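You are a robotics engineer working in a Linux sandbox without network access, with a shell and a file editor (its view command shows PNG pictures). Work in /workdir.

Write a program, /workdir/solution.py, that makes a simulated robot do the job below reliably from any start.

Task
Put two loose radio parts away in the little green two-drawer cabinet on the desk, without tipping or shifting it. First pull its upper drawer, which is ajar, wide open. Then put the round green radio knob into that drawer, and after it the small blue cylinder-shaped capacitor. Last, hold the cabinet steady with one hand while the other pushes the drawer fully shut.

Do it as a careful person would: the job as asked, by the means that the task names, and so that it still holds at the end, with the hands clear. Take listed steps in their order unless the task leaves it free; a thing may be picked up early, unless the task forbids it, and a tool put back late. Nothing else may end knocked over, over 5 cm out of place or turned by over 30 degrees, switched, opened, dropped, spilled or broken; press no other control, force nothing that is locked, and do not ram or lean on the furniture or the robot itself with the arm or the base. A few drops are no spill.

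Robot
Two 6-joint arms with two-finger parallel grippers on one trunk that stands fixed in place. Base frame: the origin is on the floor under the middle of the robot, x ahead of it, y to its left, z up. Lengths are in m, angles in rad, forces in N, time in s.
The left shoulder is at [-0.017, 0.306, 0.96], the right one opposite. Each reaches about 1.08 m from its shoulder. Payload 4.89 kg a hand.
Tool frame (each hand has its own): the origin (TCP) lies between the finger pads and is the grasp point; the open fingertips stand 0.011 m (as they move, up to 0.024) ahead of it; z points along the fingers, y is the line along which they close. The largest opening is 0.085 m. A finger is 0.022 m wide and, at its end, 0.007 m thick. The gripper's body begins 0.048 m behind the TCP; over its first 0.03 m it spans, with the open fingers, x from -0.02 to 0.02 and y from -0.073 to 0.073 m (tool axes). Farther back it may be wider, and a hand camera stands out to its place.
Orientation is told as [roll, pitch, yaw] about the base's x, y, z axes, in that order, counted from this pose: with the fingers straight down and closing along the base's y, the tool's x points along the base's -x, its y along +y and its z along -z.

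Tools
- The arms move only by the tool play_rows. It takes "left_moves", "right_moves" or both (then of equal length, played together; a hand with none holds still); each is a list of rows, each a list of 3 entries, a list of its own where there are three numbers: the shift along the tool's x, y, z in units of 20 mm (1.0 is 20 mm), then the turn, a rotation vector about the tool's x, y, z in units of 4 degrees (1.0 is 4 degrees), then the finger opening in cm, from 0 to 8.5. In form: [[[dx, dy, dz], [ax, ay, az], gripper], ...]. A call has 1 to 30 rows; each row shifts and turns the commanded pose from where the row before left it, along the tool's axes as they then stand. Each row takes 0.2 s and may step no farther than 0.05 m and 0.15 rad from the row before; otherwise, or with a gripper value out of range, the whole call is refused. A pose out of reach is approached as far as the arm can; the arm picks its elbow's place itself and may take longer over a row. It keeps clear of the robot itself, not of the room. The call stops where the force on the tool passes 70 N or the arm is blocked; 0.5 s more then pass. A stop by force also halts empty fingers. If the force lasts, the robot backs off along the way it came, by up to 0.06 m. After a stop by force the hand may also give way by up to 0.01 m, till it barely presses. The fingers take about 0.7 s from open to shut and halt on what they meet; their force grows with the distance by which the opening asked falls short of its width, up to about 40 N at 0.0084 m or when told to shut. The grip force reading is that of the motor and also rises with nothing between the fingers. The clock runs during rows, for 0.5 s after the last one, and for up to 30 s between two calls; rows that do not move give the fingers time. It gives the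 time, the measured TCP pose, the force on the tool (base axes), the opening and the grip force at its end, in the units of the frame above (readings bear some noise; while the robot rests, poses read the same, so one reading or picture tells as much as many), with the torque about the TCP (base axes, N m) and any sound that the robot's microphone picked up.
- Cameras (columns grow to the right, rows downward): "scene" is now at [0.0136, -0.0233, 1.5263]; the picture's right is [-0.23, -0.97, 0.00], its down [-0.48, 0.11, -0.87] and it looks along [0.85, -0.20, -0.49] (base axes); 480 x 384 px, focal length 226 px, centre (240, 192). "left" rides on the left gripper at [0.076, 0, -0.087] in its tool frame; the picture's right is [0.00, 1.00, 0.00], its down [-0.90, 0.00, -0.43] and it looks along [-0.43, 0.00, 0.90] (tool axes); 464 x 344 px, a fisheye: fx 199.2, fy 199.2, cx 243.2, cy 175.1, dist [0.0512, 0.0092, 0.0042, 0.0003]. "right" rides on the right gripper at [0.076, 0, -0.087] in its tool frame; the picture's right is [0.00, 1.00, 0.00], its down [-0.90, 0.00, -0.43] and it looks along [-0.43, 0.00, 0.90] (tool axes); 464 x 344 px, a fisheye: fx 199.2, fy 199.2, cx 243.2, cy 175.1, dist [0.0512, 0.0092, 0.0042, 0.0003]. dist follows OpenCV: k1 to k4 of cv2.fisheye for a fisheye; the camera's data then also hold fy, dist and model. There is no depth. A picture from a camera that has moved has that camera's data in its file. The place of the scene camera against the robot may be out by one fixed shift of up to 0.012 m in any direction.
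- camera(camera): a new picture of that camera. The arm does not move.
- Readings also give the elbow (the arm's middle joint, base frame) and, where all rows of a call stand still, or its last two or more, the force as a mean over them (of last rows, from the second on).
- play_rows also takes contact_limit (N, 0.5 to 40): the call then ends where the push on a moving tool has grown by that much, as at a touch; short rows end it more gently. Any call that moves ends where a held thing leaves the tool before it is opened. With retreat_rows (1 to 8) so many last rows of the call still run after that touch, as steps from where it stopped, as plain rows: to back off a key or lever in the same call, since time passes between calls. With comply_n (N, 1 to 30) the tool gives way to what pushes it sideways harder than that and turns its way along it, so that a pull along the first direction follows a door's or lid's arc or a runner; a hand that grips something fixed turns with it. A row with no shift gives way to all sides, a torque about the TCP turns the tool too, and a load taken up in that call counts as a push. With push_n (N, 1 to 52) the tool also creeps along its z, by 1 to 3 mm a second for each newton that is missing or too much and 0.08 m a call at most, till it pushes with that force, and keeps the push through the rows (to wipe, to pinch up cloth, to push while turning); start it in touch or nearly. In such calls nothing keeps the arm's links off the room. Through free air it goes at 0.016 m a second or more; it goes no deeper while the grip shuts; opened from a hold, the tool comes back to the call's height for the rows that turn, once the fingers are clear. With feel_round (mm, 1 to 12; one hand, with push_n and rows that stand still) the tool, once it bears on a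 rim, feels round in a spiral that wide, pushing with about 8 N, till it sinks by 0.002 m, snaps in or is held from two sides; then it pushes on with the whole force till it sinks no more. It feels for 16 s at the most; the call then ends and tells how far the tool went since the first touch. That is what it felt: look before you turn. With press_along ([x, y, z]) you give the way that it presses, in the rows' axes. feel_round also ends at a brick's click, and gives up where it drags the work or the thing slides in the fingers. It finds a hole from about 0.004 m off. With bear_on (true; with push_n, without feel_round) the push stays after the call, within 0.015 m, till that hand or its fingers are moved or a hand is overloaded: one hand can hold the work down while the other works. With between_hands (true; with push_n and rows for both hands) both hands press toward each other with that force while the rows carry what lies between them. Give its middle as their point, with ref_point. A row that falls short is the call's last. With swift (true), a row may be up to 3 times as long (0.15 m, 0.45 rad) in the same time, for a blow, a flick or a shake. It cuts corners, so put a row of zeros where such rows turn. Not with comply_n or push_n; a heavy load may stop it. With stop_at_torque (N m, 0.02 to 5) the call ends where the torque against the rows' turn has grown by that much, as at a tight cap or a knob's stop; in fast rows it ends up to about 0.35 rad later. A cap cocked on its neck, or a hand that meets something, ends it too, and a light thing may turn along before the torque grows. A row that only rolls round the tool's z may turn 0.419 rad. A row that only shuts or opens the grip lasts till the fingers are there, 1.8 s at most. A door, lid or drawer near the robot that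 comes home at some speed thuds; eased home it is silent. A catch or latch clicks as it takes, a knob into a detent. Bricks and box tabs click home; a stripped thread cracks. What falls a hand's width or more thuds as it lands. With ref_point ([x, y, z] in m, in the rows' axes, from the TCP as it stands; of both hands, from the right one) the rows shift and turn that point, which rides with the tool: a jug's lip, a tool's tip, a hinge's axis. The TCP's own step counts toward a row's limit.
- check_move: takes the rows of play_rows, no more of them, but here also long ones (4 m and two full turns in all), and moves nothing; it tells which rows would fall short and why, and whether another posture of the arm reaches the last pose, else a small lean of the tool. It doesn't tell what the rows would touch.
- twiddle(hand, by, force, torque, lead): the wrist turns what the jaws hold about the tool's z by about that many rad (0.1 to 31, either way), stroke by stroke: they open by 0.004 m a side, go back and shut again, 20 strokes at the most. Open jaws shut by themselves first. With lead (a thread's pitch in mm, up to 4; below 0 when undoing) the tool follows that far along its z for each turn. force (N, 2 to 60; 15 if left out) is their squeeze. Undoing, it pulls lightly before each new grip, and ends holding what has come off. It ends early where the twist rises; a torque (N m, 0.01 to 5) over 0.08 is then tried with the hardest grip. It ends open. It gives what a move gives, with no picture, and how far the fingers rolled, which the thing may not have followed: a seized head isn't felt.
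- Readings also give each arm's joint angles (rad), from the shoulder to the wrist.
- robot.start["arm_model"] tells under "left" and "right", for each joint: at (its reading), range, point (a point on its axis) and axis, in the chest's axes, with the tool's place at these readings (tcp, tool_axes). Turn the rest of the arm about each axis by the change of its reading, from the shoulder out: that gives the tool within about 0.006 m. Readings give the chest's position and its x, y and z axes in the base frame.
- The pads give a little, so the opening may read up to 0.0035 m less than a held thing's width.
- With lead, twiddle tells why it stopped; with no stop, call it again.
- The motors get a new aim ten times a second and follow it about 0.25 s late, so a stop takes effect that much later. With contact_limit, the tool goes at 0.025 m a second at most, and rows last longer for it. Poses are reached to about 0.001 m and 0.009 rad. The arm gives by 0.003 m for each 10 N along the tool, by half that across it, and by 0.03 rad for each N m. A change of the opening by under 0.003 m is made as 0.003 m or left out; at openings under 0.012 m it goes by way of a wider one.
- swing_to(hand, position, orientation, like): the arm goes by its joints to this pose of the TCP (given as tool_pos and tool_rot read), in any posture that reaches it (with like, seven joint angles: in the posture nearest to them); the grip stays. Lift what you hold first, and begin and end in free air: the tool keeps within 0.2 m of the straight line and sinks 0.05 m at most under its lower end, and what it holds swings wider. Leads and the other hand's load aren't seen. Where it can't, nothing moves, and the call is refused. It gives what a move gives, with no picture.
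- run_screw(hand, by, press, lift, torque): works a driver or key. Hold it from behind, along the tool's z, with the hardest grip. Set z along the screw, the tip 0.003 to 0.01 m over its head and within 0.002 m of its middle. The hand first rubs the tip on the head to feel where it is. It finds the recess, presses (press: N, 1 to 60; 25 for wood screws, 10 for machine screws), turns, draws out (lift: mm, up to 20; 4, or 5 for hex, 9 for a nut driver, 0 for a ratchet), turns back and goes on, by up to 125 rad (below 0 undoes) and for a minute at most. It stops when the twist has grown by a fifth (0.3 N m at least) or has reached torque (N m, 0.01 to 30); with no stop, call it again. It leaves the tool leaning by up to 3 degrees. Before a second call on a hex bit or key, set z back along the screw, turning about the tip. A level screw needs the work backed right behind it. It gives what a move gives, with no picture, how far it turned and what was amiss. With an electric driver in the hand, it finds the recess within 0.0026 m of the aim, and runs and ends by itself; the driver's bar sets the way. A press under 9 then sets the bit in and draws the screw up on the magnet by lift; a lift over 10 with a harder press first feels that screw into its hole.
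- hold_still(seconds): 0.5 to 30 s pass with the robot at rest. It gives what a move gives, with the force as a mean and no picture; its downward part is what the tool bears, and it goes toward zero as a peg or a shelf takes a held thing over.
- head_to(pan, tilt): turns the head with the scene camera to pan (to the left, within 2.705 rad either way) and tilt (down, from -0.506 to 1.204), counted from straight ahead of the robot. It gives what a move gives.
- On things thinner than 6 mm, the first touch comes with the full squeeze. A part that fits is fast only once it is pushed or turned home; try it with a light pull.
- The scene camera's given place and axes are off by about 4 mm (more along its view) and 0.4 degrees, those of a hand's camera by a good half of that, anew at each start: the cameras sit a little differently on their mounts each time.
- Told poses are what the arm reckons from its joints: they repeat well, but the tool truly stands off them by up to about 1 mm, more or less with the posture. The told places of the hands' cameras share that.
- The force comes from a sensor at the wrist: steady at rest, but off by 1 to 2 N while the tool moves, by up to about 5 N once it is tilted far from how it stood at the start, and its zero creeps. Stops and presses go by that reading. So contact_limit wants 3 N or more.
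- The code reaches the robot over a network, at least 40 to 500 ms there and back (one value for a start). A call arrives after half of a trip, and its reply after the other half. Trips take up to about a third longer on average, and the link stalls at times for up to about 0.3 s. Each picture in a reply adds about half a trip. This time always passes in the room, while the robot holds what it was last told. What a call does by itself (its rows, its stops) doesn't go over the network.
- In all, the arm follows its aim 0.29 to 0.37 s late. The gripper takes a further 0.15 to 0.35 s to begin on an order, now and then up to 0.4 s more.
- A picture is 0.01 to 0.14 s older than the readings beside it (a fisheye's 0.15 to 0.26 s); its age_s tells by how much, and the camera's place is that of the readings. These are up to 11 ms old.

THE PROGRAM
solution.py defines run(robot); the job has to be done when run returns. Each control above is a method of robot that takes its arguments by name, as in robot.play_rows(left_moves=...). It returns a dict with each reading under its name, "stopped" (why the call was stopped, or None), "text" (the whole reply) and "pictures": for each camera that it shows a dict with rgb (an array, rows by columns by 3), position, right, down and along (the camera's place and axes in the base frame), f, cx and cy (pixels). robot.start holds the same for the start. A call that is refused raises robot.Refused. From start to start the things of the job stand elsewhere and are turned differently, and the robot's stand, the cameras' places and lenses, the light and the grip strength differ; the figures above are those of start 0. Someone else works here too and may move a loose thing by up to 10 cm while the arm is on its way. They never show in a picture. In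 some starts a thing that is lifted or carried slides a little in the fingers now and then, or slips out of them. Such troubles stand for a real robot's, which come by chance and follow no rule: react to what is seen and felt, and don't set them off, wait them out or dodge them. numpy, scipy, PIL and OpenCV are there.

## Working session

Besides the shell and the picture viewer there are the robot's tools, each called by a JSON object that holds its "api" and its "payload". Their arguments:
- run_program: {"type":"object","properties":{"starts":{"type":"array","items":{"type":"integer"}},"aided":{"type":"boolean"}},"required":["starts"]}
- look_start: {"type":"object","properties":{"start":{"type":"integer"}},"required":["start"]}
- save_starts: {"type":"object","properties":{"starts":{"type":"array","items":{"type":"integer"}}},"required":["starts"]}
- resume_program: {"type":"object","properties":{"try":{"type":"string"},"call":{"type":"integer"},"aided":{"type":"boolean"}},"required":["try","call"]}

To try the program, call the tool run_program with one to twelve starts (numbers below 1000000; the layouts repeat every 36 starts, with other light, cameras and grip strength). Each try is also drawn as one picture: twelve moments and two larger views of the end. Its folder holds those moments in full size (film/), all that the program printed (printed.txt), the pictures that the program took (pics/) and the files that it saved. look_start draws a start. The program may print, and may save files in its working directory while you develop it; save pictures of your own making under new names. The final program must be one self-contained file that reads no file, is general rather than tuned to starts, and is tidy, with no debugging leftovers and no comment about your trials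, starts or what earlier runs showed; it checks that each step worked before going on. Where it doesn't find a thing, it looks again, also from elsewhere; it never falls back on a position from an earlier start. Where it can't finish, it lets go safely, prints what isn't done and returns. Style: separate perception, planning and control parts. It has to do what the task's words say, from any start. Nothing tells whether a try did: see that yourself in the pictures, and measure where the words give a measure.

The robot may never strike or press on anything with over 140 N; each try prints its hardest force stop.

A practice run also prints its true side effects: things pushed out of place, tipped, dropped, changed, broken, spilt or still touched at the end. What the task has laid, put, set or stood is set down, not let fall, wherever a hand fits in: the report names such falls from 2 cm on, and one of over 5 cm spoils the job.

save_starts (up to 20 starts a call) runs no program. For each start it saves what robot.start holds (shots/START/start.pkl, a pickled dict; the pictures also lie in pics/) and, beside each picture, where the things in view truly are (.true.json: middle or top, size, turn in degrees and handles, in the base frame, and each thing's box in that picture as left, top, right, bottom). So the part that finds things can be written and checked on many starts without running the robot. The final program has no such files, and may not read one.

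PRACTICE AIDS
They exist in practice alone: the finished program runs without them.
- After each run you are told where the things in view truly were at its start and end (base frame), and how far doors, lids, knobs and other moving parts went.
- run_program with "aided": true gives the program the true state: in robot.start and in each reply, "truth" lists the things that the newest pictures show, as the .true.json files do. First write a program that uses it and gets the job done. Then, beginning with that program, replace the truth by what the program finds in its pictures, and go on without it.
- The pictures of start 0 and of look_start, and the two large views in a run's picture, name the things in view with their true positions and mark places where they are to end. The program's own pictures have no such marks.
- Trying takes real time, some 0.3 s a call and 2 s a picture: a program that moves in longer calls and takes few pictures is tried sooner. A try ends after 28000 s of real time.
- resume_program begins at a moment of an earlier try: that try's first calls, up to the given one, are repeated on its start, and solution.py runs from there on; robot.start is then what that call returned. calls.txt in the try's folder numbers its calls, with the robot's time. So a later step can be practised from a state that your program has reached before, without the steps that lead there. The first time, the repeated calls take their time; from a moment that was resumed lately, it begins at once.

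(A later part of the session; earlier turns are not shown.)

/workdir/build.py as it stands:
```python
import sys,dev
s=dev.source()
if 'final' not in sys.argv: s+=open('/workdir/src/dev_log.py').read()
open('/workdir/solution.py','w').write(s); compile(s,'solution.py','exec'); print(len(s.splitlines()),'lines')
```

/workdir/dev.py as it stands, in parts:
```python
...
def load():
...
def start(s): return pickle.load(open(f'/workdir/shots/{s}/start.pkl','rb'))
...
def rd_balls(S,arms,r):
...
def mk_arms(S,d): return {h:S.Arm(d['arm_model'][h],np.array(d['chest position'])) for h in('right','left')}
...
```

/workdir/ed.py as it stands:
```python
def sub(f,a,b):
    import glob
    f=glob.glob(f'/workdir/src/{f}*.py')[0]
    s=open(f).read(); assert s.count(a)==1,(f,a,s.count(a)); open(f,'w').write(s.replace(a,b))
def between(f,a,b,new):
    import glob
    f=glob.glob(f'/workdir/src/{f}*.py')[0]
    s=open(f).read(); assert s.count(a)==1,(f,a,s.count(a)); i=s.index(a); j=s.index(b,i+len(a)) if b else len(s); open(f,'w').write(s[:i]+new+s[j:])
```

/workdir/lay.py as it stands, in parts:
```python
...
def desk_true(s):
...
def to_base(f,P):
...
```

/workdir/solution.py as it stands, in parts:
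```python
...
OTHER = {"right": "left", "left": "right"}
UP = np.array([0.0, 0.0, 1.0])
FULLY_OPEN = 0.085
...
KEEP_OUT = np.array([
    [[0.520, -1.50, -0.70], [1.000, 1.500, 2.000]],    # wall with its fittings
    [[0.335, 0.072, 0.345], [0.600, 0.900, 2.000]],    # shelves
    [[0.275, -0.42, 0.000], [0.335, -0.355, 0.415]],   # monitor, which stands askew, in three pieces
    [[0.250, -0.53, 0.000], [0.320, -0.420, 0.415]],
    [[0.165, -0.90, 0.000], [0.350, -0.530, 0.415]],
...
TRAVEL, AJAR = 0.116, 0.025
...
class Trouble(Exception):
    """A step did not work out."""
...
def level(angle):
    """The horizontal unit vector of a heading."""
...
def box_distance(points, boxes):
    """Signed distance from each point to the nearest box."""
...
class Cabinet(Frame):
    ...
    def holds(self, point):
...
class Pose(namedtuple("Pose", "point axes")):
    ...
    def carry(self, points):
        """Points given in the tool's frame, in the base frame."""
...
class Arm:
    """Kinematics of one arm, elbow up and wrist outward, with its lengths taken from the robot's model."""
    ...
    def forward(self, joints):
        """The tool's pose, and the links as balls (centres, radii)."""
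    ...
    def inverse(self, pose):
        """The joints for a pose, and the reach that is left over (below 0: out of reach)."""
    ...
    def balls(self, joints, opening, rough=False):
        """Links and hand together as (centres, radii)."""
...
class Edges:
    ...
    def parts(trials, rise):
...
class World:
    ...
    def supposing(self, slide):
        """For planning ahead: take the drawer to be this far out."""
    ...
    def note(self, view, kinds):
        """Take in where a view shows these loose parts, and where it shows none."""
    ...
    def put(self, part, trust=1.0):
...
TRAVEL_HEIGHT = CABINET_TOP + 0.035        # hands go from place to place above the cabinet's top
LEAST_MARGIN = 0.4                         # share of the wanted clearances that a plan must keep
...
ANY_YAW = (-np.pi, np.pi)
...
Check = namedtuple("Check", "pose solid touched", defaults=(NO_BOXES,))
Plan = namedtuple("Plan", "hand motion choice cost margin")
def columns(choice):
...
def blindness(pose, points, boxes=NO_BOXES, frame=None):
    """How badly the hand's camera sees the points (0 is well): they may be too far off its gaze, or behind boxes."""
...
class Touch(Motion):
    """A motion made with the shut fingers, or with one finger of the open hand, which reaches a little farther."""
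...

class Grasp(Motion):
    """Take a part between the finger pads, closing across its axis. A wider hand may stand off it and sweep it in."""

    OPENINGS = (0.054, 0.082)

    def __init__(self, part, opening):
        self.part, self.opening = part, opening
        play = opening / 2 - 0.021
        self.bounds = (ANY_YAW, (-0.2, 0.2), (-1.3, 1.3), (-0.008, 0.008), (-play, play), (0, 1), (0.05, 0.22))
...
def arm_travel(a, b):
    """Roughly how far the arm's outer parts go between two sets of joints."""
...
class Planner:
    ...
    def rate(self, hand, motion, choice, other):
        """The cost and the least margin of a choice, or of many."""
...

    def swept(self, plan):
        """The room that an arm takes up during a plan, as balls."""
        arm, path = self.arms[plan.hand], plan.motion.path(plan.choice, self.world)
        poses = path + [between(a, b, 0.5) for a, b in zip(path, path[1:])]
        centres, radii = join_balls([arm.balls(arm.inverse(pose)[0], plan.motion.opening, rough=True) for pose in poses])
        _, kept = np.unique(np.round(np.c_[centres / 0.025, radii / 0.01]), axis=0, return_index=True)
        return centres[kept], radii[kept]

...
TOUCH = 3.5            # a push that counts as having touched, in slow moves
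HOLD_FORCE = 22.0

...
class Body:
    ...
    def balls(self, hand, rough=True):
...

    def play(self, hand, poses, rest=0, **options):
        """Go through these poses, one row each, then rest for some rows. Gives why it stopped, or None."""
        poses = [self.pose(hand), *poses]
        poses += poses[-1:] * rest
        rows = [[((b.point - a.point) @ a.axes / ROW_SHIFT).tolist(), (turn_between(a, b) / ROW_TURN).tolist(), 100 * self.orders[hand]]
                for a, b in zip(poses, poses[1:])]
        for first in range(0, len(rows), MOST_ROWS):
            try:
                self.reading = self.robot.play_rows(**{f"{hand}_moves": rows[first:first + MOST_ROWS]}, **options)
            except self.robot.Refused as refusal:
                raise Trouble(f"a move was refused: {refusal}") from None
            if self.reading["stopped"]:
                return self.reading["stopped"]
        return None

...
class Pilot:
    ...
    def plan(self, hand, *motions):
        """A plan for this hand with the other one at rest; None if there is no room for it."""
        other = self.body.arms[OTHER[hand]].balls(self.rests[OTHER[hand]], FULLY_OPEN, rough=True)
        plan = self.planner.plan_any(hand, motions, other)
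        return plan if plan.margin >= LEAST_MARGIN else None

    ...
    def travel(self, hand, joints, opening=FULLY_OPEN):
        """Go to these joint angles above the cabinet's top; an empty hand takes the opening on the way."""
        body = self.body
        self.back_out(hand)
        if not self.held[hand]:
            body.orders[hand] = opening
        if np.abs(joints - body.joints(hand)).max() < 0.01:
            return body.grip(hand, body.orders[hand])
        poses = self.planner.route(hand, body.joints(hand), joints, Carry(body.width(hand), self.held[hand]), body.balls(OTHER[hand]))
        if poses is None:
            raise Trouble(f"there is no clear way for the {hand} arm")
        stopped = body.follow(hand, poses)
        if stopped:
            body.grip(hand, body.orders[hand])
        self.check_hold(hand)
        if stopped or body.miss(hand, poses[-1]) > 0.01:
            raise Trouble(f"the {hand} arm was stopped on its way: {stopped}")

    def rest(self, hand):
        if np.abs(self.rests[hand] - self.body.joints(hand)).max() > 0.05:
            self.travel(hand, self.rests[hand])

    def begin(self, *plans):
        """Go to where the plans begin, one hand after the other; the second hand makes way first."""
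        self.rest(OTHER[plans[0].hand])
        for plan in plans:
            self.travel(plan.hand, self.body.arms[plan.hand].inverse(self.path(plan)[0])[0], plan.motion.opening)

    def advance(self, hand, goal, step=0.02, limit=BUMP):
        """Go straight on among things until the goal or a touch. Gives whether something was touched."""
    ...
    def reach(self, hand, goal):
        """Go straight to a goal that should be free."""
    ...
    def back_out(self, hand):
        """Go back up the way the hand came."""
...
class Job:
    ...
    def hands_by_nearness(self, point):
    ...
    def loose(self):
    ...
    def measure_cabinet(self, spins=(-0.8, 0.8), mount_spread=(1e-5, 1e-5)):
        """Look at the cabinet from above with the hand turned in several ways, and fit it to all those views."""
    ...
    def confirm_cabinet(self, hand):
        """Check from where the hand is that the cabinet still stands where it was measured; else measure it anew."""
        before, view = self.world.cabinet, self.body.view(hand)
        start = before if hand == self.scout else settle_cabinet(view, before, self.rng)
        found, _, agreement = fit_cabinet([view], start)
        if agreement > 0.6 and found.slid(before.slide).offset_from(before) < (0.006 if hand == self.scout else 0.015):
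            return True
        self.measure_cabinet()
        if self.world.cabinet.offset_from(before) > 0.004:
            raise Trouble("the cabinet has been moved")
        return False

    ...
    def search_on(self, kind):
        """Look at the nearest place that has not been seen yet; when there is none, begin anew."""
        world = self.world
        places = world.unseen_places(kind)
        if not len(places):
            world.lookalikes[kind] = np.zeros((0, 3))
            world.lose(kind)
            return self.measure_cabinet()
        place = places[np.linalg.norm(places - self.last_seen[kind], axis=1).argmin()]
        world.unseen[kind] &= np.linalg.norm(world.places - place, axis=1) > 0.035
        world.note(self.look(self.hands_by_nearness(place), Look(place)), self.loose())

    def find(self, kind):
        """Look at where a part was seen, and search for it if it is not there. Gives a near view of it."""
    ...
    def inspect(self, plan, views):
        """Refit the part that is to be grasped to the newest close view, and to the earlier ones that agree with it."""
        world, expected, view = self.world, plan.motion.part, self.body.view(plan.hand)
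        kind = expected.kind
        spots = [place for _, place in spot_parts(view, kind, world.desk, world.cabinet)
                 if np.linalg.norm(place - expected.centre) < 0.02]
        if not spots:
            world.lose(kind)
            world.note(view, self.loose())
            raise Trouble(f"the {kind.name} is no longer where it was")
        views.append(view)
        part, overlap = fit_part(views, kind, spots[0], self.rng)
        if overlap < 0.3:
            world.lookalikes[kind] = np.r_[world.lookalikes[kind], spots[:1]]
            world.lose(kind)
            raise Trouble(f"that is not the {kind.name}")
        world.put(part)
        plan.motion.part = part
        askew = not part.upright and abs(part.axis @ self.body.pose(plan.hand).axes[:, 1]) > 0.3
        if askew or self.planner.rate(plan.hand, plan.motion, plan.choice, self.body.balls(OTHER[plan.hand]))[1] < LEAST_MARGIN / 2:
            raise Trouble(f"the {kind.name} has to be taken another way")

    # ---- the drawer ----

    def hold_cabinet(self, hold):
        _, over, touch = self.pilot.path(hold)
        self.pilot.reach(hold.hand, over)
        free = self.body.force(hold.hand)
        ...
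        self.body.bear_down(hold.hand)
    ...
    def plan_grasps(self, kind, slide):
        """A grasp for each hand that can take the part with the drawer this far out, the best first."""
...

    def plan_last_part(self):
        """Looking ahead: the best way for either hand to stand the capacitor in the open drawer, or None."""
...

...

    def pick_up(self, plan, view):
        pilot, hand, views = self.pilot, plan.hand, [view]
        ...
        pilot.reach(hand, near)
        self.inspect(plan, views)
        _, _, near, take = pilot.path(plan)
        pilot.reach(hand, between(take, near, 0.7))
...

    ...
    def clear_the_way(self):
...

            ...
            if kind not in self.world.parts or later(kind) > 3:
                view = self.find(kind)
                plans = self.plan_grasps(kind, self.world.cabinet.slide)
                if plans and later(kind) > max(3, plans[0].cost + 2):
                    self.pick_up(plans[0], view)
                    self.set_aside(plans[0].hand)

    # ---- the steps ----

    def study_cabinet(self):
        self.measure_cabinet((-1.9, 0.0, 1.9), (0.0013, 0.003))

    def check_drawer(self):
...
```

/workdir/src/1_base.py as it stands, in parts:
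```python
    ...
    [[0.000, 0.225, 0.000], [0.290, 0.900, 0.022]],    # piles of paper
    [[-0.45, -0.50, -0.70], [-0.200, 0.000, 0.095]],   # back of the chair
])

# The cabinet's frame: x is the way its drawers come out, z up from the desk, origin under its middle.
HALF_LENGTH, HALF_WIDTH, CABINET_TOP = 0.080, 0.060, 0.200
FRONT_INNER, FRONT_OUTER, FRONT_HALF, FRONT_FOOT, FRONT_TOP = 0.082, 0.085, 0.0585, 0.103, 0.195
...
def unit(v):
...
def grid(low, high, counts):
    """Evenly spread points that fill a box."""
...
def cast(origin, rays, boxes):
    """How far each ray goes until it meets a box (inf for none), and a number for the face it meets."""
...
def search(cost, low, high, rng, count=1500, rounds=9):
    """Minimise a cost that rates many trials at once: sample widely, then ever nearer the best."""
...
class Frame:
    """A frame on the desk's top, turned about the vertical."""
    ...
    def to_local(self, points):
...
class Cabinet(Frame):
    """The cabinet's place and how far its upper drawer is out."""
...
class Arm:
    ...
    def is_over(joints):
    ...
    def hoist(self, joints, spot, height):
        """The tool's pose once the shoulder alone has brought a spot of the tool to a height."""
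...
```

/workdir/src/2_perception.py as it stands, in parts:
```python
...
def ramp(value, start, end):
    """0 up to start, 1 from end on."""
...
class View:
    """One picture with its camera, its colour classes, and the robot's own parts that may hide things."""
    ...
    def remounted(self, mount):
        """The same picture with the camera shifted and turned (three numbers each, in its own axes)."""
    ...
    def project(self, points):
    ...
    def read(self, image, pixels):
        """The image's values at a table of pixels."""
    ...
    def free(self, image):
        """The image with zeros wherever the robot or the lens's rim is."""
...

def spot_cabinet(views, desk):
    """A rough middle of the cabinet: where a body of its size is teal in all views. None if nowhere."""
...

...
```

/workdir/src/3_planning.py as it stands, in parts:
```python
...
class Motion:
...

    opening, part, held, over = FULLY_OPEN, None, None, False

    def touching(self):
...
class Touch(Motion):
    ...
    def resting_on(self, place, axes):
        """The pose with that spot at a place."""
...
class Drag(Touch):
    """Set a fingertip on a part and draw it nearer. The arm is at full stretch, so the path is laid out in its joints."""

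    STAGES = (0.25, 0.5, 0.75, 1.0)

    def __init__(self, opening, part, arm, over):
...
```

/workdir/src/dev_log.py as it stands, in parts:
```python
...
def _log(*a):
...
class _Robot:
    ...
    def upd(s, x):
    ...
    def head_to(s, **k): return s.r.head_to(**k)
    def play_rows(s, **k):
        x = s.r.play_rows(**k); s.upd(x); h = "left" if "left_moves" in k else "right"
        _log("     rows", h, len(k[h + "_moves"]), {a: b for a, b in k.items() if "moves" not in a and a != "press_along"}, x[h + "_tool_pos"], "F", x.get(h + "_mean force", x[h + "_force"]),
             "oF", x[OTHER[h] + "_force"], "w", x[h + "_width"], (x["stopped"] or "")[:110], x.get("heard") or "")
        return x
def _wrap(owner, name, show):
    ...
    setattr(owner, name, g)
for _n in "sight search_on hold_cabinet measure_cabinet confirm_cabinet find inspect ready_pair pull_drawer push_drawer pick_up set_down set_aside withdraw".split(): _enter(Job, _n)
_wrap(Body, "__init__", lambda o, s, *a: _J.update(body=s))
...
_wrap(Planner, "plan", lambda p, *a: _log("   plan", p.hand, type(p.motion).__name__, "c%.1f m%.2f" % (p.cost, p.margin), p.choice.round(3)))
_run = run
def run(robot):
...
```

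```bash
cd /workdir && export OMP_NUM_THREADS=1 OPENBLAS_NUM_THREADS=1 && python - <<'E'
from ed import *
sub(1,'''    [[-0.45, -0.50, -0.70], [-0.200, 0.000, 0.095]],   # back of the chair
])
''','''    [[-0.45, -0.50, -0.70], [-0.200, 0.000, 0.095]],   # back of the chair
])
WEIGHT_PLACE, WEIGHT_YAW = (0.465, -0.077, 0.0), 0.35    # the paperweight, which serves as a landmark
WEIGHT_SHAPE = np.array([[[-0.045, -0.03, 0.0], [0.045, 0.03, 0.045]]])
''')
sub(2,'''def spot_cabinet(''','''def align_desk(views, desk, cabinet, rng):
    """Settle the desk's frame with near views of its front edge and of the dark paperweight on its pale top."""
    rim, around = grid([-0.012, -0.5, 0], [0.012, 0.2, 0], (12, 40, 1)), grid([0.39, -0.08, 0], [0.55, 0.01, 0], (40, 24, 1))
    weight, local = Frame(*desk.to_base(WEIGHT_PLACE)[:2], desk.yaw + WEIGHT_YAW), np.r_[rim, around]
    patches = []
    for view in views:
        rays = unit(desk.to_base(local) - view.origin)
        dark, covered = (np.isfinite(cast(frame.to_local(view.origin), rays @ frame.axes, boxes)[0])
                         for frame, boxes in ((weight, WEIGHT_SHAPE), (cabinet, cabinet.boxes + [[-0.015], [0.015]])))
        pale = np.where(dark | (local[:, 0] < 0), -1, 1) * ~covered
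        patches.append((view, view.free(2 * ramp(view.light, -1.1, -0.5) - 1), pale))

    def cost(trials):
        points = np.array([Frame(*trial).to_base(local) for trial in trials])
        return -sum(view.read(image, view.project(points)) @ pale for view, image, pale in patches)

    state, span = np.r_[desk.origin[:2], desk.yaw], np.array([0.03, 0.03, 0.02])
    return Frame(*search(cost, state - span, state + span, rng, 400, 9)[0])


def spot_cabinet(''')
E
cat > t_desk.py <<'E'
from dev import *
import lay,glob,time,re
S=load(); rng=np.random.default_rng(0)
for r in sorted(glob.glob('runs/01[5-9]_*')+glob.glob('runs/02*')):
    try: sh=pickle.load(open(r+'/shots.pkl','rb'))
    except Exception: continue
    s=int(r.split('start')[1]); d=start(s%36); arms=mk_arms(S,d)
    if len(sh)<5: continue
    k=next(i for i,x in enumerate(sh) if np.any(x['mount']!=0)); m=sh[k]['mount']
    V=[S.View(x['pic'],rd_balls(S,arms,x['reading'])).remounted(m) for x in sh[k-3:k]]
    f=lay.desk_true(s); T=S.Frame(*lay.to_base(f,[0,-.253,0])[:2],f[2]); D=S.Frame(*sh[0]['desk']); t=time.time()
    N=S.align_desk(V,D,S.Cabinet(*sh[k]['cab']),rng)
    e=lambda F:np.r_[(T.to_local(F.to_base([.465,-.077,0]))[:2]-[.465,-.077])*1e3,np.degrees(F.yaw-T.yaw)].round(1)
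    print(r,e(D),e(N),'%.1f'%(time.time()-t))
E
timeout 500 python t_desk.py
```

```text
runs/018_start1 [ 0.7 12.8  0.2] [ 1.4 -3.3  0.2] 0.6
runs/018_start15 [ 1.1 11.2 -0.1] [-1.2 -3.7  0.2] 0.5
runs/018_start18 [ 2.9  7.8 -0. ] [-0.8 -4.3  0. ] 0.5
runs/018_start29 [ 2.8 14.8 -0. ] [-0.2 -1.7  0.3] 0.5
runs/018_start5 [-1.6 14.5  0.2] [ 0.  -3.4 -0.4] 0.5
runs/018_start6 [ 46.5 -44.   -0.2] [ 51.8 -54.7  -0.1] 0.5
runs/020_start11 [-2.3  1.6  0. ] [ 0.3 -5.1  0.1] 0.5
runs/020_start3 [ 2.  -9.7 -0.2] [ 1.9 -2.8  0.4] 0.5
runs/020_start33 [-7.9 -1.6 -0.2] [-0.3 -3.9  0. ] 0.5
runs/020_start7 [ 1.7  8.3 -0.2] [-2.5 -6.2  0.8] 0.5
runs/020_start8 [-2.2 17.4  0.1] [-0.5 -1.9  1. ] 0.5
runs/020_start9 [-3.1 11.2  0.2] [-0.1  2.1 -0.3] 0.5
runs/021_start12 [-0.9 10.1 -0.1] [-0.5 -4.2  0.6] 0.5
runs/021_start14 [-1.1  0.5 -0.6] [ 1.4 -1.3  0.6] 0.6
runs/021_start17 [-1.7 20.2  0.4] [-1.3 -4.5  0.5] 0.5
runs/021_start21 [-5.5 16.3 -0.3] [ 0.2 -3.3  0.4] 0.5
runs/021_start22 [-0.9  6.9  0.2] [ 0.4 -2.2  0.7] 0.5
runs/021_start26 [-0.8 11.8 -0.2] [ 0.8 -1.9  0.3] 0.5
```

```bash
cd /workdir && export OMP_NUM_THREADS=1 OPENBLAS_NUM_THREADS=1 && python - <<'E'
from ed import *
sub(1,"WEIGHT_SHAPE = np.array([[[-0.045, -0.03, 0.0], [0.045, 0.03, 0.045]]])","WEIGHT_SHAPE = np.array([[[-0.043, -0.027, 0.0], [0.043, 0.027, 0.043]]])")
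E
sed -i 's|    e=lambda F:.*|    w=np.array(sh[-1]["truth"]["paperweight"]["centre"]); e=lambda F:np.r_[(T.axes.T@(F.to_base([.465,-.077,0])-w))[:2]*1e3,np.degrees(F.yaw-T.yaw)].round(1)|' t_desk.py; timeout 500 python t_desk.py
```

```text
runs/018_start1 [ 0.7 12.8  0.2] [2.  1.4 0.1] 0.5
runs/018_start15 [ 1.1 11.2 -0.1] [-0.3 -0.1  0.1] 0.5
runs/018_start18 [ 2.9  7.8 -0. ] [-0.4 -0.3  0.1] 0.5
runs/018_start29 [ 2.8 14.8 -0. ] [0.6 2.2 0.1] 0.5
runs/018_start5 [-1.6 14.5  0.2] [ 0.3  1.1 -0.4] 0.5
runs/018_start6 [-4.7  5.9 -0.2] [ 0.4 -2.4 -0. ] 0.5
runs/020_start11 [-2.3  1.6  0. ] [ 0.6 -1.9  0.1] 0.5
runs/020_start3 [ 2.  -9.7 -0.2] [2.2 0.4 0.4] 0.5
runs/020_start33 [-7.9 -1.6 -0.2] [ 0.3 -0.3 -0.1] 0.5
runs/020_start7 [ 1.4  8.6 -0.2] [ 0.1 -1.   0. ] 0.5
runs/020_start8 [-2.2 17.4  0.1] [2.  3.6 0.3] 0.5
runs/020_start9 [-3.1 11.2  0.2] [ 0.1  5.1 -0.2] 0.5
runs/021_start12 [-0.9 10.1 -0.1] [0.1 0.2 0.5] 0.6
runs/021_start14 [-1.1  0.5 -0.6] [1.8 1.9 0.6] 0.5
runs/021_start17 [-1.7 20.2  0.4] [-0.5 -0.4  0.3] 0.5
runs/021_start21 [-5.5 16.3 -0.3] [1.5 2.1 0. ] 0.4
runs/021_start22 [-0.9  6.9  0.2] [0.7 1.3 0.6] 0.4
runs/021_start26 [-0.8 11.8 -0.2] [0.7 1.4 0.4] 0.4
```

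```bash
cd /workdir && python - <<'E'
from ed import *
sub(2,'''        points = np.array([Frame(*trial).to_base(local) for trial in trials])
        return -sum(view.read(image, view.project(points)) @ pale for view, image, pale in patches)

    state, span = np.r_[desk.origin[:2], desk.yaw], np.array([0.03, 0.03, 0.02])
''','''        points = np.array([Frame(*trial).to_base(local) for trial in trials])
        match = sum(view.read(image, view.project(points)) @ pale for view, image, pale in patches)
        return 30 * (((trials - state) / span) ** 2).sum(1) - match

    state, span = np.r_[desk.origin[:2], desk.yaw], np.array([0.03, 0.03, 0.02])
''')
# planning
sub(3,'''    opening, part, held, over = FULLY_OPEN, None, None, False
''','''    opening, part, held, over, least_margin = FULLY_OPEN, None, None, False, LEAST_MARGIN
''')
between(3,'''    STAGES = (0.25, 0.5, 0.75, 1.0)
''','''class Grasp(''','''    RISES, STAGES, least_margin = (0.016, 0.05, 0.13, TRAVEL_HEIGHT), (0.0, 0.25, 0.5, 0.75, 1.0), 0.15

    def __init__(self, opening, part, arm, over):
        super().__init__(opening)
        self.part, self.arm, self.over = part, arm, over
        self.heading = np.arctan2(*(part.centre - arm.base)[1::-1])
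        self.bounds = ((-1.2, 1.2), (0.0, 1.5), ANY_YAW, (0, 0.006), (0, 1), (-0.15, 0.15), (0, 0.9), (-1.0, 1.0))

    def course(self, choice):
        """A function that gives the pose at a stage of the drag (0 to 1), with the fingertip that far over the part's top."""
        aside, slant, spin, short, _, *changes = columns(choice)
        axes = Rotation.from_euler("ZYZ", np.stack([self.heading + aside, -slant, spin], -1)).as_matrix() * [-1, 1, -1]
        top, tip = 2 * self.part.centre[2] - self.part.foot, self.tip(axes)
        touch = self.resting_on(self.part.centre * [1, 1, 0] + top * UP - short[..., None] * level(self.heading), axes)
        joints, change = self.arm.inverse(touch, self.over)[0], np.stack(changes, -1) @ np.eye(6)[[0, 2, 3]]
        return touch, lambda stage, rise: self.arm.hoist(joints + stage * change, tip, top + rise)

    def path(self, choice, world):
        touch, pose = self.course(choice)
        return [*(pose(choice[..., 4:5] * rise / TRAVEL_HEIGHT, rise) for rise in self.RISES[::-1]), touch,
                *(pose(stage, 0) for stage in self.STAGES[1:]), *(pose(1, rise) for rise in self.RISES)]

    def checks(self, path, world):
        return [Check(pose, world.cabinet.boxes) for pose in path]

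    def trail(self, path):
        """The places that the part goes through."""
        tips = np.array([pose.carry(self.tip(path[4].axes)[..., None, :])[..., 0, :] for pose in path[4:9]])
        return self.part.centre + tips[1:] - tips[0]

    def dislike(self, choice, path, joints, world):
        trail = self.trail(path)
        room = np.minimum(box_distance(world.desk.to_local(trail), KEEP_OUT),
                          box_distance(world.cabinet.to_local(trail), world.cabinet.body))
        far = np.linalg.norm(trail[-1] - self.arm.base, axis=-1)
        return (2000 * np.maximum(self.part.bulk + 0.005 - room, 0).sum(0) + 60 * np.maximum(far - 0.88, 0)
                + 40 * np.maximum(0.09 - room[-1], 0) + 1e5 * choice[..., 3] ** 2 + 20 * self.opening + 3 * self.over
                + blindness(path[2], self.part.centre[None]))


''')
sub(3,'''    def swept(self, plan):''','''    def adapt(self, plan, other):
        """The plan changed a little, to suit a newer finding."""
        (low, high), (hand, motion, choice) = np.transpose(plan.motion.bounds), plan[:3]
        low, high = np.clip(choice + np.outer([-0.02, 0.02], high - low), low, high)
        choice, _ = search(lambda trials: self.rate(hand, motion, trials, other)[0], low, high, self.rng, 400, 8)
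        return Plan(hand, motion, choice, *self.rate(hand, motion, choice, other))

    def swept(self, plan):''')
# control
sub(4,'''    def play(self, hand, poses''','''    def swing(self, hand, joints):
        """Go by the joints, which may change the arm's posture."""
        pose, _ = self.arms[hand].forward(joints)
        orientation = Rotation.from_matrix(pose.axes * [-1, 1, -1]).as_euler("xyz")
        try:
            self.reading = self.robot.swing_to(hand=hand, position=pose.point.tolist(), orientation=orientation.tolist(),
                                               like=np.insert(joints, 2, 0).tolist())
        except self.robot.Refused as refusal:
            raise Trouble(f"a swing was refused: {refusal}") from None
        if arm_travel(self.joints(hand), joints) > 0.1:
            raise Trouble(f"the {hand} arm did not swing as it should")

    def play(self, hand, poses''')
sub(4,"        return plan if plan.margin >= LEAST_MARGIN else None","        return plan if plan.margin >= plan.motion.least_margin else None")
sub(4,'''        self.back_out(hand)
        if not self.held[hand]:
''','''        self.back_out(hand)
        if Arm.is_over(joints) != Arm.is_over(body.joints(hand)):
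            self.turn_over(hand)
        if not self.held[hand]:
''')
sub(4,'''    def rest(self, hand):''','''    def turn_over(self, hand):
        """Swing the arm into its other posture, high up and to its own side."""
        first, *others = Arm.TURNING_OVER[::-1] if Arm.is_over(self.body.joints(hand)) else Arm.TURNING_OVER
        self.travel(hand, first, self.body.orders[hand])
        for joints in others:
            self.body.swing(hand, joints)

    def rest(self, hand):''')
sub(4,'''            self.travel(plan.hand, self.body.arms[plan.hand].inverse(self.path(plan)[0])[0], plan.motion.opening)''',
'''            joints, _ = self.body.arms[plan.hand].inverse(self.path(plan)[0], plan.motion.over)
            self.travel(plan.hand, joints, plan.motion.opening)''')
# job
sub(5,'''                    for view in views:
                        world.note(view.remounted(mount), self.loose())
                    return
''','''                    views = [view.remounted(mount) for view in views]
                    for view in views:
                        world.note(view, self.loose())
                    return views
''')
sub(5,'''            return self.measure_cabinet()
        place =''','''            self.measure_cabinet()
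            return
        place =''')
sub(5,'''        self.measure_cabinet((-1.9, 0.0, 1.9), (0.0013, 0.003))
''','''        views = self.measure_cabinet((-1.9, 0.0, 1.9), (0.0013, 0.003))
        self.world.desk = align_desk(views, self.world.desk, self.world.cabinet, self.rng)
''')
sub(5,'''"""Refit the part that is to be grasped to the newest close view, and to the earlier ones that agree with it."""''',
'''"""Refit the part that a plan is aimed at, with a close view and the earlier ones. Gives the plan adapted to it."""''')
between(5,'''        askew = not part.upright and abs(''','''    # ---- the drawer ----''','''        plan = self.planner.adapt(plan, self.body.balls(OTHER[plan.hand]))
        askew = not part.upright and abs(part.axis @ self.body.pose(plan.hand).axes[:, 1]) > 0.3
        if askew or plan.margin < plan.motion.least_margin / 2:
            raise Trouble(f"the {kind.name} has to be taken another way")
        return plan

''')
sub(5,'''        self.inspect(plan, views)
        _, _, near, take''','''        plan = self.inspect(plan, views)
        _, _, near, take''')
sub(5,'''    def plan_last_part(self):''','''    def plan_drag(self, kind, slide):
        """A plan to draw a part nearer with the drawer this far out, or None. Only the right arm has room to turn over."""
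        part = self.world.parts[kind]
        hand = self.hands_by_nearness(part.centre)[0]
        drags = [Drag(opening, part, self.body.arms[hand], over) for over in {False, hand == "right"} for opening in Touch.OPENINGS]
        with self.world.supposing(slide):
            return self.pilot.plan(hand, *drags)

    def plan_last_part(self):''')
sub(5,'''    def pick_up(self, plan, view):''','''    def draw_near(self, plan, view):
        """Set a fingertip on a part and slide it over the desk."""
        pilot, body, hand = self.pilot, self.body, plan.hand
        pilot.begin(plan)
        for pose in pilot.path(plan)[1:3]:
            pilot.reach(hand, pose)
        plan = self.inspect(plan, [view])
        path, (touch, course) = pilot.path(plan), plan.motion.course(plan.choice)
        pilot.reach(hand, path[3])
        if not pilot.advance(hand, course(0, -0.007), 0.001, TOUCH):
            raise Trouble(f"the fingertip missed the {plan.motion.part.kind.name}")
        pose = body.pose(hand)
        rise = (pose.point - touch.point)[2]
        body.play(hand, [course(stage, rise) for stage in np.r_[0, 0, np.linspace(0, 1, 28) ** 1.5]],
                  push_n=DRAG_FORCE, press_along=(-UP @ pose.axes).tolist())
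        pilot.ways_out[hand] = path[:8:-1]
        self.world.put(plan.motion.part._replace(centre=plan.motion.trail(path)[-1]), 0.5)
        pilot.back_out(hand)

    def fetch(self, kind):
        """Find a part, and draw it nearer while no hand can take it. Gives a near view of it, and the grasps."""
        for drags_left in (3, 2, 1, 0):
            view, cabinet = self.find(kind), self.world.cabinet
            if cabinet.holds(self.world.parts[kind].centre):
                return view, []
            plans = self.plan_grasps(kind, cabinet.slide)
            drag = drags_left and not plans and self.plan_drag(kind, cabinet.slide)
            if not drag:
                return view, plans
            self.draw_near(drag, view)

    def pick_up(self, plan, view):''')
sub(5,'''                view = self.find(kind)
                plans = self.plan_grasps(kind, self.world.cabinet.slide)
''','''                view, plans = self.fetch(kind)
''')
sub(5,'''            view = self.find(kind)
            if world.cabinet.holds(world.parts[kind].centre):
                return world.stored.add(kind)
            plans = self.plan_grasps(kind, world.cabinet.slide)
            if not plans:
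                if self.plan_grasps(kind, AJAR):
''','''            view, plans = self.fetch(kind)
            if world.cabinet.holds(world.parts[kind].centre):
                return world.stored.add(kind)
            if not plans:
                if self.plan_grasps(kind, AJAR) or self.plan_drag(kind, AJAR):
''')
sub(4,"HOLD_FORCE = 22.0","HOLD_FORCE, DRAG_FORCE = 22.0, 8.0")
s=open('src/dev_log.py').read()
s=s.replace('''    def play_rows(s, **k):''','''    def swing_to(s, **k):
        x = s.r.swing_to(**k); s.upd(x); h = k["hand"]
        _log("     swing", h, np.array(k["like"]), "->", x[h + "_joint angles"], x["stopped"]); return x
    def play_rows(s, **k):''')
s=s.replace("pick_up set_down","draw_near pick_up set_down")
s=s.replace('''_run = run''','''_wrap(Planner, "adapt", lambda p, *a: _log("   adapt", p.hand, type(p.motion).__name__, "c%.1f m%.2f" % (p.cost, p.margin), p.choice.round(3)))
_run = run''')
s=s.replace('''(x["stopped"] or "")[:110], x.get("heard") or "")''','''(x["stopped"] or "")[:110], x.get("heard") or "", *(["J", x[h + "_joint angles"], "knob", _T.get("radio knob", {}).get("centre")] if "draw_near" in [f.name for f in _tb.extract_stack()] else []))''')
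open('src/dev_log.py','w').write(s)
E
python build.py && python -c "import ast;ast.parse(open('solution.py').read())"
```

```text
2057 lines
```

{"api": "run_program", "payload": {"starts": [27,12], "aided": true}}

```text
start 27: the program ran to its end; ended at 688 s after 68 calls; force stops 0; side effects: none; picture: runs/022_start27/film.png
truly, at the start (base frame, m): upper card file drawer middle [0.704, -0.42, 0.869], slid to 0.025 (shut 0.0, open 0.116); radio knob middle [1.031, -0.211, 0.743], turned 5.0 degrees; inside of the upper card file drawer top [0.716, -0.415, 0.846], turned -69.0 degrees; capacitor middle [0.73, -0.15, 0.755], turned -90.0 degrees; card file middle [0.748, -0.403, 0.835], turned -69.0 degrees
truly, at the end (base frame, m): upper card file drawer middle [0.704, -0.42, 0.869], slid to 0.025 (shut 0.0, open 0.116); radio knob middle [1.06, -0.259, 0.743], turned 5.0 degrees; inside of the upper card file drawer top [0.716, -0.415, 0.846], turned -69.0 degrees; capacitor middle [0.73, -0.15, 0.755], turned -90.0 degrees; card file middle [0.748, -0.403, 0.835], turned -69.0 degrees
truly, parts that move: upper card file drawer slides from 0 (shut) to 116 (open) mm: 25 at the start, 25 to 25 on the way, 25 at the end; lower card file drawer slides from 0 (shut) to 116 (open) mm: 0 at the start, 0 to 0 on the way, 0 at the end; weather board reset key slides from 0 (shut) to 3 (open) mm: -0 at the start, -0 to -0 on the way, -0 at the end; desk light switch turns from 0 (shut) to 44 (open) degrees: 44 at the start, 44 to 44 on the way, 44 at the end; adding machine total key slides from 0 (shut) to 3 (open) mm: -0 at the start, -0 to -0 on the way, -0 at the end; adding machine minus key slides from 0 (shut) to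 3 (open) mm: -0 at the start, -0 to -0 on the way, -0 at the end; adding machine six key slides from 0 (shut) to 3 (open) mm: -0 at the start, -0 to -0 on the way, -0 at the end; adding machine three key slides from 0 (shut) to 3 (open) mm: -0 at the start, -0 to -0 on the way, -0 at the end
Trying again: the knob is no longer where it was.
Trying again: the right arm did not swing as it should.
Trying again: the right arm did not swing as it should.
Trying again: the right arm did not swing as it should.
Trying again: the right arm did not swing as it should.
Trying again: the right arm did not swing as it should.
Trying again: the right arm did not swing as it should.
Trying again: the right arm did not swing as it should.
Not done: open the drawer, put the knob in, put the capacitor in, shut the drawer.
pictures 13 real 1854 s

start 12: the program ran to its end; ended at 533 s after 63 calls; force stops 0; side effects: none; picture: runs/022_start12/film.png
truly, at the start (base frame, m): upper card file drawer middle [0.803, -0.418, 0.869], slid to 0.025 (shut 0.0, open 0.116); inside of the upper card file drawer top [0.816, -0.42, 0.846], turned -97.0 degrees; capacitor middle [0.73, -0.15, 0.755], turned -90.0 degrees; card file middle [0.85, -0.424, 0.835], turned -97.0 degrees
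truly, at the end (base frame, m): upper card file drawer middle [0.803, -0.418, 0.869], slid to 0.025 (shut 0.0, open 0.116); inside of the upper card file drawer top [0.816, -0.42, 0.846], turned -97.0 degrees; capacitor middle [0.73, -0.15, 0.755], turned -90.0 degrees; card file middle [0.85, -0.424, 0.835], turned -97.0 degrees
truly, parts that move: upper card file drawer slides from 0 (shut) to 116 (open) mm: 25 at the start, 25 to 25 on the way, 25 at the end; weather board reset key slides from 0 (shut) to 3 (open) mm: -0 at the start, -0 to -0 on the way, -0 at the end; lower card file drawer slides from 0 (shut) to 116 (open) mm: 0 at the start, 0 to 0 on the way, 0 at the end; desk light switch turns from 0 (shut) to 44 (open) degrees: 44 at the start, 44 to 44 on the way, 44 at the end
Trying again: the right arm did not swing as it should.
Trying again: the right arm did not swing as it should.
Trying again: the right arm did not swing as it should.
Trying again: the right arm did not swing as it should.
Trying again: the right arm did not swing as it should.
Trying again: the right arm did not swing as it should.
Trying again: the right arm did not swing as it should.
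Trying again: the right arm did not swing as it should.
Not done: open the drawer, put the knob in, put the capacitor in, shut the drawer.
pictures 11 real 1454 s
```

```bash
cd /workdir; grep -v "fit_cab 1" runs/022_start27/log.txt | sed -e 's/true \[[^]]*\]//' | cut -c1-260 | sed -n 12,100p
```

```text
  26.2    plan right Look c0.0 m5.75 [ 1.875 -0.001  0.243  0.28 ]
  26.2      rows right 30 {} [0.7269, -0.3768, 1.1074] F [0.2, -1.0, 0.0] oF [-0.3, 0.3, 0.0] w 0.0852  
  33.5      rows right 13 {} [0.7297, -0.3518, 1.1118] F [0.71, -0.34, -0.66] oF [-0.5, -0.1, -0.5] w 0.0852  
  36.8   picture 3 right
  36.8    fit_cab 3 1.00 err [ -0.   -0.8 179.8 -27. ]  [ 1.3  0.6 -6.1 -0.5 -0.3  0. ]
  36.8    put 0.13 knob [ 0.6589 -0.5063  0.7435] up err [-372.1 -295.3    0.5] tilt 0
  36.8    put 0.66 capacitor [ 0.729  -0.1516  0.749 ] up err [-1.  -1.6 -6. ] tilt 0
  36.8    put 0.59 knob [ 1.0274 -0.2122  0.7435] up err [-3.6 -1.2  0.5] tilt 0
  36.8    put 0.66 capacitor [ 0.7282 -0.1502  0.749 ] up err [-1.8 -0.2 -6. ] tilt 0
  36.8    put 0.66 capacitor [ 0.7289 -0.149   0.749 ] up err [-1.1  1.  -6. ] tilt 0
  36.8    plan right Grasp c19.8 m0.00 [-0.347  0.2   -0.146 -0.008  0.003  1.     0.22 ]
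  36.8    plan right Grasp c17.3 m0.00 [-2.593  0.005  0.238  0.008  0.005  0.95   0.22 ]
  36.8    plan left Grasp c569.3 m-17.21 [-0.442 -0.196 -0.94  -0.008  0.003  0.742  0.096]
  36.8    plan left Grasp c555.1 m-16.52 [ 2.402 -0.028  0.958  0.008 -0.02   0.862  0.108]
  36.8 >> find knob (real 90)
  36.8 >> sight knob (real 90)
  36.8    plan right Look c0.3 m2.25 [ 1.435 -0.195 -0.191  0.358]
  36.8      rows right 14 {} [0.9709, -0.263, 0.9936] F [0.03, 1.08, 0.56] oF [-0.1, -0.4, -0.2] w 0.0852  
  70.3   picture 4 right
  70.3    put 0.91 knob [ 1.0299 -0.2132  0.7435] up err [-1.1 -2.2  0.5] tilt 0
  70.3    put 0.81 capacitor [ 0.7276 -0.1492  0.749 ] up err [-2.4  0.8 -6. ] tilt 0
  70.3    plan right Grasp c21.2 m-0.10 [ 0.838 -0.119 -0.233 -0.002 -0.004  0.935  0.217]
  70.3    plan right Grasp c13.3 m0.12 [ 0.776 -0.041 -0.237 -0.003 -0.018  0.968  0.22 ]
  70.3    plan left Grasp c591.4 m-17.86 [-0.631  0.132 -0.939 -0.008  0.006  0.925  0.2  ]
  70.3    plan left Grasp c582.1 m-17.11 [ 2.415 -0.089  0.964  0.008 -0.018  0.408  0.22 ]
  70.3    plan right Drag c5.3 m0.47 [-0.827  1.033  1.745  0.002  0.986  0.015  0.6   -0.427]
  70.3    plan right Drag c5.1 m0.74 [ 0.264  0.14  -1.579  0.003  0.865 -0.09   0.433 -0.23 ]
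  70.3    plan right Drag c5.8 m0.92 [-0.017  1.015  3.142  0.     0.003  0.134  0.015  0.592]
  70.3    plan right Drag c6.3 m0.88 [-0.31   1.16   1.768  0.001  0.804  0.017  0.107  0.683]
  70.3 >> draw_near (real 213)
  70.3      rows right 30 {} [0.9116, -0.2902, 1.0052] F [0.79, 0.57, -0.12] oF [-0.6, 0.0, 0.0] w 0.0604   J [-0.021, 0.951, 0.0, 0.532, 1.534, 1.513, 1.169] knob [1.031, -0.211, 0.743]
 107.2      rows right 9 {'contact_limit': 6.0} [0.9615, -0.2608, 0.8977] F [0.04, 0.75, -0.36] oF [0.0, -0.2, 0.1] w 0.0604   J [0.014, 1.171, 0.0, 0.387, 1.644, 1.522, 1.169] knob [1.031, -0.211, 0.743]
 113.1      rows right 3 {'contact_limit': 6.0} [0.962, -0.2601, 0.899] F [0.65, -0.29, -0.56] oF [-0.2, -0.3, 0.4] w 0.0604   J [0.012, 1.176, 0.0, 0.374, 1.632, 1.508, 1.159] knob [1.031, -0.211, 0.743]
 114.4      rows right 7 {'contact_limit': 6.0} [0.9849, -0.2351, 0.8178] F [-0.2, -0.2, -0.13] oF [-0.2, -0.2, 0.1] w 0.0604   J [0.04, 1.344, 0.0, 0.25, 1.702, 1.518, 1.171] knob [1.06, -0.259, 0.743]
 119.0 >> inspect (real 273)
 119.0   picture 5 right
 119.0    put 0.25 knob [ 1.0492 -0.2572  0.7435] up err [-10.8   1.8   0.5] tilt 0
 119.0 !! inspect the knob is no longer where it was
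 119.0 !! draw_near the knob is no longer where it was
 119.0      rows right 8 {} [0.9615, -0.2609, 0.8988] F [0.7, 0.4, -0.1] oF [0.0, 0.1, -0.1] w 0.0604  
 121.8      rows right 11 {} [0.9121, -0.2907, 1.0046] F [0.9, -0.1, 0.0] oF [-0.1, -0.8, 0.1] w 0.0604  
 124.7    plan right Grasp c28.1 m-0.25 [-1.841  0.176  0.412  0.001  0.004  0.526  0.22 ]
 124.7    plan right Grasp c30.4 m-0.30 [-1.851  0.168  0.415 -0.     0.005  0.702  0.159]
 124.7    plan left Grasp c872.1 m-27.85 [2.772 0.197 0.97  0.008 0.006 0.966 0.162]
 124.7    plan left Grasp c865.0 m-27.53 [-0.746 -0.023 -0.945 -0.008  0.02   0.999  0.197]
 124.7 >> find knob (real 306)
 124.7 >> sight knob (real 306)
 124.7    plan right Look c0.3 m2.27 [ 0.367  0.    -0.258  0.348]
 124.7      rows right 20 {} [0.9826, -0.2823, 0.9841] F [0.01, 1.83, 0.17] oF [-0.2, -0.3, 0.1] w 0.0852  
 153.1   picture 6 right
 153.1    put 0.92 knob [ 1.057  -0.2598  0.7435] up err [-3.  -0.8  0.5] tilt 0
 153.1    plan right Grasp c36.2 m-0.45 [ 1.175 -0.156 -0.459 -0.002 -0.006  0.683  0.22 ]
 153.1    plan right Grasp c35.6 m-0.36 [ 1.05  -0.016 -0.462 -0.005 -0.02   0.673  0.174]
 153.1    plan left Grasp c926.7 m-29.72 [-0.788  0.132 -0.939 -0.008  0.006  0.816  0.203]
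 153.1    plan left Grasp c934.2 m-29.89 [-0.441 -0.094 -0.934 -0.008 -0.011  0.773  0.173]
 153.1    plan right Drag c15.6 m0.14 [ 0.809  0.485  1.571  0.005  0.729  0.062  0.407 -0.861]
 153.1    plan right Drag c8.0 m0.46 [ 1.006  0.464 -2.833  0.002  0.045  0.041  0.13  -0.91 ]
 153.1    plan right Drag c6.5 m0.74 [-0.162  1.118  0.945  0.001  0.963  0.108  0.14   0.751]
 153.1    plan right Drag c6.5 m0.82 [-0.242  1.185  0.911  0.002  0.198  0.118  0.08   0.723]
 153.1 >> draw_near (real 443)
 153.1      rows right 25 {} [0.484, -0.4959, 1.3364] F [-0.2, -0.52, 0.15] oF [-0.2, -0.5, 0.1] w 0.0852   J [-0.492, -0.204, 0.0, 1.306, 1.302, 1.573, 0.007] knob [1.06, -0.259, 0.743]
 188.9      swing right [-1.6    -0.2     0.      1.      1.4     1.5708  0.    ] -> [-1.604, -0.201, 0.0, 1.0, 1.398, 1.564, -0.003] None
 191.0      swing right [-2.7    -0.25    0.      0.9     2.      1.5708  0.    ] -> [-2.7, -0.251, 0.0, 0.904, 2.004, 1.569, 0.003] None
 193.2      swing right [-2.7    -0.7     0.      0.9     3.      1.5708  0.    ] -> [-0.424, -0.143, 0.0, 0.845, 0.929, -1.829, 0.838] None
 197.9 !! draw_near the right arm did not swing as it should
 197.9    plan right Grasp c39.8 m-0.57 [-1.966  0.158  0.427  0.001  0.006  0.516  0.217]
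 197.9    plan right Grasp c45.5 m-0.52 [-2.03   0.085  0.448 -0.003  0.015  0.73   0.212]
 197.9    plan left Grasp c931.2 m-29.85 [2.744 0.163 0.959 0.008 0.006 0.959 0.182]
 197.9    plan left Grasp c933.9 m-29.11 [-0.853  0.11  -0.934 -0.008  0.02   0.96   0.172]
 197.9 >> find knob (real 524)
 197.9 >> sight knob (real 524)
 197.9    plan right Look c0.3 m2.51 [ 1.11  -0.218 -0.181  0.36 ]
 197.9      rows right 30 {} [0.8379, -0.1735, 1.2665] F [-0.9, 5.5, 1.8] oF [0.0, -0.6, 0.0] w 0.0852  
 229.4      rows right 15 {} [0.9816, -0.2869, 0.9927] F [-0.23, 0.91, 0.63] oF [-0.2, -0.7, 0.0] w 0.0852  
 233.1   picture 7 right
 233.1    put 0.91 knob [ 1.0583 -0.2609  0.7435] up err [-1.7 -1.9  0.5] tilt 0
 233.1    put 0.81 capacitor [ 0.728  -0.1494  0.749 ] up err [-2.   0.6 -6. ] tilt 0
 233.1    plan right Grasp c39.2 m-0.55 [-1.984  0.155  0.47   0.001  0.006  0.472  0.212]
 233.1    plan right Grasp c39.7 m-0.49 [ 1.072 -0.051 -0.451 -0.008 -0.017  0.777  0.169]
 233.1    plan left Grasp c947.8 m-30.14 [2.726 0.184 0.994 0.008 0.005 0.756 0.196]
 233.1    plan left Grasp c958.3 m-30.44 [ 2.491 -0.144  1.008  0.007  0.006  1.     0.148]
 233.1    plan right Drag c16.4 m0.11 [ 0.792  0.485 -1.571  0.005  0.998  0.07   0.519 -0.614]
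 233.1    plan right Drag c8.6 m0.44 [ 0.994  0.461 -2.823  0.002  0.986  0.049  0.409 -0.458]
 233.1    plan right Drag c7.5 m0.74 [-0.166  1.117  1.009  0.003  0.287  0.109  0.037  0.723]
 233.1    plan right Drag c6.8 m0.82 [-0.224  1.188  0.963  0.002  0.737  0.123  0.088  0.769]
 233.1 >> draw_near (real 665)
 233.1      rows right 25 {} [0.4861, -0.5011, 1.3374] F [0.39, 0.48, 0.29] oF [0.2, -0.7, 0.2] w 0.0852   J [-0.504, -0.197, 0.0, 1.297, 1.3, 1.569, -0.007] knob [1.06, -0.259, 0.743]
 268.9      swing right [-1.6    -0.2     0.      1.      1.4     1.5708  0.    ] -> [-1.604, -0.199, 0.0, 0.998, 1.396, 1.566, -0.003] None
 271.1      swing right [-2.7    -0.25    0.      0.9     2.      1.5708  0.    ] -> [-2.704, -0.251, 0.0, 0.902, 2.002, 1.566, 0.003] None
```

```bash
cd /workdir && grep -v "fit_cab 1" runs/022_start12/log.txt | sed -e 's/true \[[^]]*\]//' | cut -c1-260 | sed -n 12,60p
```

```text
  20.6    fit_cab 3 0.86 err [0.3 0.9 0.  1.1]  [-1.1  0.4 -1.   3.3  0.3  0.4]
  20.6    put 0.60 knob [ 1.0642 -0.173   0.7435] up err [-1.8  0.   0.5] tilt 0
  20.6    put 0.64 capacitor [ 0.7268 -0.15    0.749 ] up err [-3.2 -0.  -6. ] tilt 0
  20.6    put 0.66 capacitor [ 0.7272 -0.1527  0.749 ] up err [-2.8 -2.7 -6. ] tilt 0
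  20.6    put 0.60 knob [ 1.0621 -0.1745  0.7435] up err [-3.9 -1.5  0.5] tilt 0
  20.6    plan right Grasp c86.9 m-2.40 [ 2.8   -0.003  0.942 -0.    -0.     0.936  0.17 ]
  20.6    plan right Grasp c86.8 m-2.39 [ 2.762 -0.009  0.949  0.002 -0.     0.703  0.201]
  20.6    plan left Grasp c680.1 m-19.29 [ 2.478 -0.087  0.96   0.008 -0.006  0.992  0.177]
  20.6    plan left Grasp c691.5 m-19.44 [ 2.761  0.2    0.972  0.008 -0.     0.647  0.185]
  20.6 >> find knob (real 38)
  20.6 >> sight knob (real 38)
  20.6    plan right Look c0.4 m2.40 [-0.783  0.419  0.06   0.38 ]
  20.6      rows right 19 {} [0.9823, -0.2571, 1.0006] F [-0.37, -0.4, 0.19] oF [0.4, 0.4, 0.2] w 0.0852  
  32.7   picture 3 right
  32.7    put 0.87 knob [ 1.0628 -0.1757  0.7435] up err [-3.2 -2.7  0.5] tilt 0
  32.7    plan right Grasp c79.1 m-2.02 [-0.046 -0.199 -0.913 -0.002  0.006  0.434  0.208]
  32.7    plan right Grasp c78.9 m-2.06 [ 2.866 -0.02   0.941  0.    -0.02   0.673  0.192]
  32.7    plan left Grasp c695.4 m-19.68 [-0.422 -0.152 -0.946 -0.008 -0.004  0.602  0.173]
  32.7    plan left Grasp c689.9 m-19.64 [ 2.396 -0.064  0.958  0.006 -0.015  0.96   0.219]
  32.7    plan right Drag c22.8 m-0.09 [-0.444  1.046 -1.456  0.006  0.844  0.055  0.84  -0.405]
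  32.7    plan right Drag c39.0 m-0.66 [-0.422  1.127  1.122  0.004  0.773  0.05   0.883  0.057]
  32.7    plan right Drag c6.2 m0.55 [ 0.145  1.206 -2.591  0.001  0.782 -0.011  0.038  0.909]
  32.7    plan right Drag c8.3 m0.68 [0.041 1.244 0.836 0.004 0.688 0.015 0.209 0.868]
  32.7 >> draw_near (real 143)
  32.7      rows right 25 {} [0.4858, -0.5011, 1.3365] F [0.2, -0.2, -0.06] oF [0.5, 0.4, 1.0] w 0.0852   J [-0.504, -0.201, 0.0, 1.306, 1.307, 1.567, -0.005] knob [1.066, -0.173, 0.743]
  68.9      swing right [-1.6    -0.2     0.      1.      1.4     1.5708  0.    ] -> [-1.604, -0.199, 0.0, 0.997, 1.395, 1.567, -0.002] None
  71.3      swing right [-2.7    -0.25    0.      0.9     2.      1.5708  0.    ] -> [-2.702, -0.25, 0.0, 0.899, 2.0, 1.566, -0.002] None
  73.6      swing right [-2.7    -0.7     0.      0.9     3.      1.5708  0.    ] -> [-0.422, -0.141, 0.0, 0.845, 0.93, -1.829, 0.834] None
  78.7 !! draw_near the right arm did not swing as it should
  78.7    plan right Grasp c86.9 m-2.37 [ 2.723 -0.031  0.954  0.005 -0.006  0.977  0.145]
  78.7    plan right Grasp c86.5 m-2.34 [ 2.847 -0.008  0.965  0.008  0.002  0.629  0.169]
  78.7    plan left Grasp c688.1 m-19.54 [ 2.451 -0.125  0.973  0.008 -0.005  0.537  0.205]
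  78.7    plan left Grasp c686.1 m-19.47 [ 2.418 -0.14   0.965  0.008 -0.007  0.722  0.154]
  78.7 >> find knob (real 203)
  78.7 >> sight knob (real 203)
  78.7    plan right Look c0.5 m2.68 [-0.814  0.433  0.067  0.395]
  78.7      rows right 30 {} [0.877, -0.2246, 1.2633] F [-0.6, -1.2, -0.6] oF [0.2, 0.2, 0.5] w 0.0852  
  92.5      rows right 11 {} [0.9721, -0.2615, 1.0126] F [-0.43, -0.7, 0.08] oF [0.1, 0.4, 0.3] w 0.0852  
  95.6   picture 4 right
  95.6    put 0.84 knob [ 1.0639 -0.1763  0.7435] up err [-2.1 -3.3  0.5] tilt 0
  95.6    plan right Grasp c82.0 m-2.15 [-0.223  0.026 -0.905 -0.008  0.005  0.451  0.218]
  95.6    plan right Grasp c84.5 m-2.30 [-0.207 -0.014 -0.885 -0.003  0.004  0.696  0.13 ]
  95.6    plan left Grasp c704.3 m-20.08 [-0.446 -0.154 -0.935 -0.008 -0.002  0.633  0.22 ]
  95.6    plan left Grasp c690.8 m-19.64 [ 2.442 -0.064  0.957  0.008 -0.015  0.545  0.22 ]
  95.6    plan right Drag c24.4 m-0.14 [-0.444  1.042  1.716  0.006  1.     0.05   0.695 -0.306]
  95.6    plan right Drag c40.9 m-0.76 [-0.443  1.102  0.984  0.003  0.739  0.041  0.819 -0.695]
  95.6    plan right Drag c6.2 m0.54 [ 0.144  1.21  -2.603  0.001  0.738 -0.011  0.108  0.989]
  95.6    plan right Drag c7.6 m0.64 [0.017 1.258 0.855 0.001 0.942 0.019 0.22  0.969]
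  95.6 >> draw_near (real 315)
```

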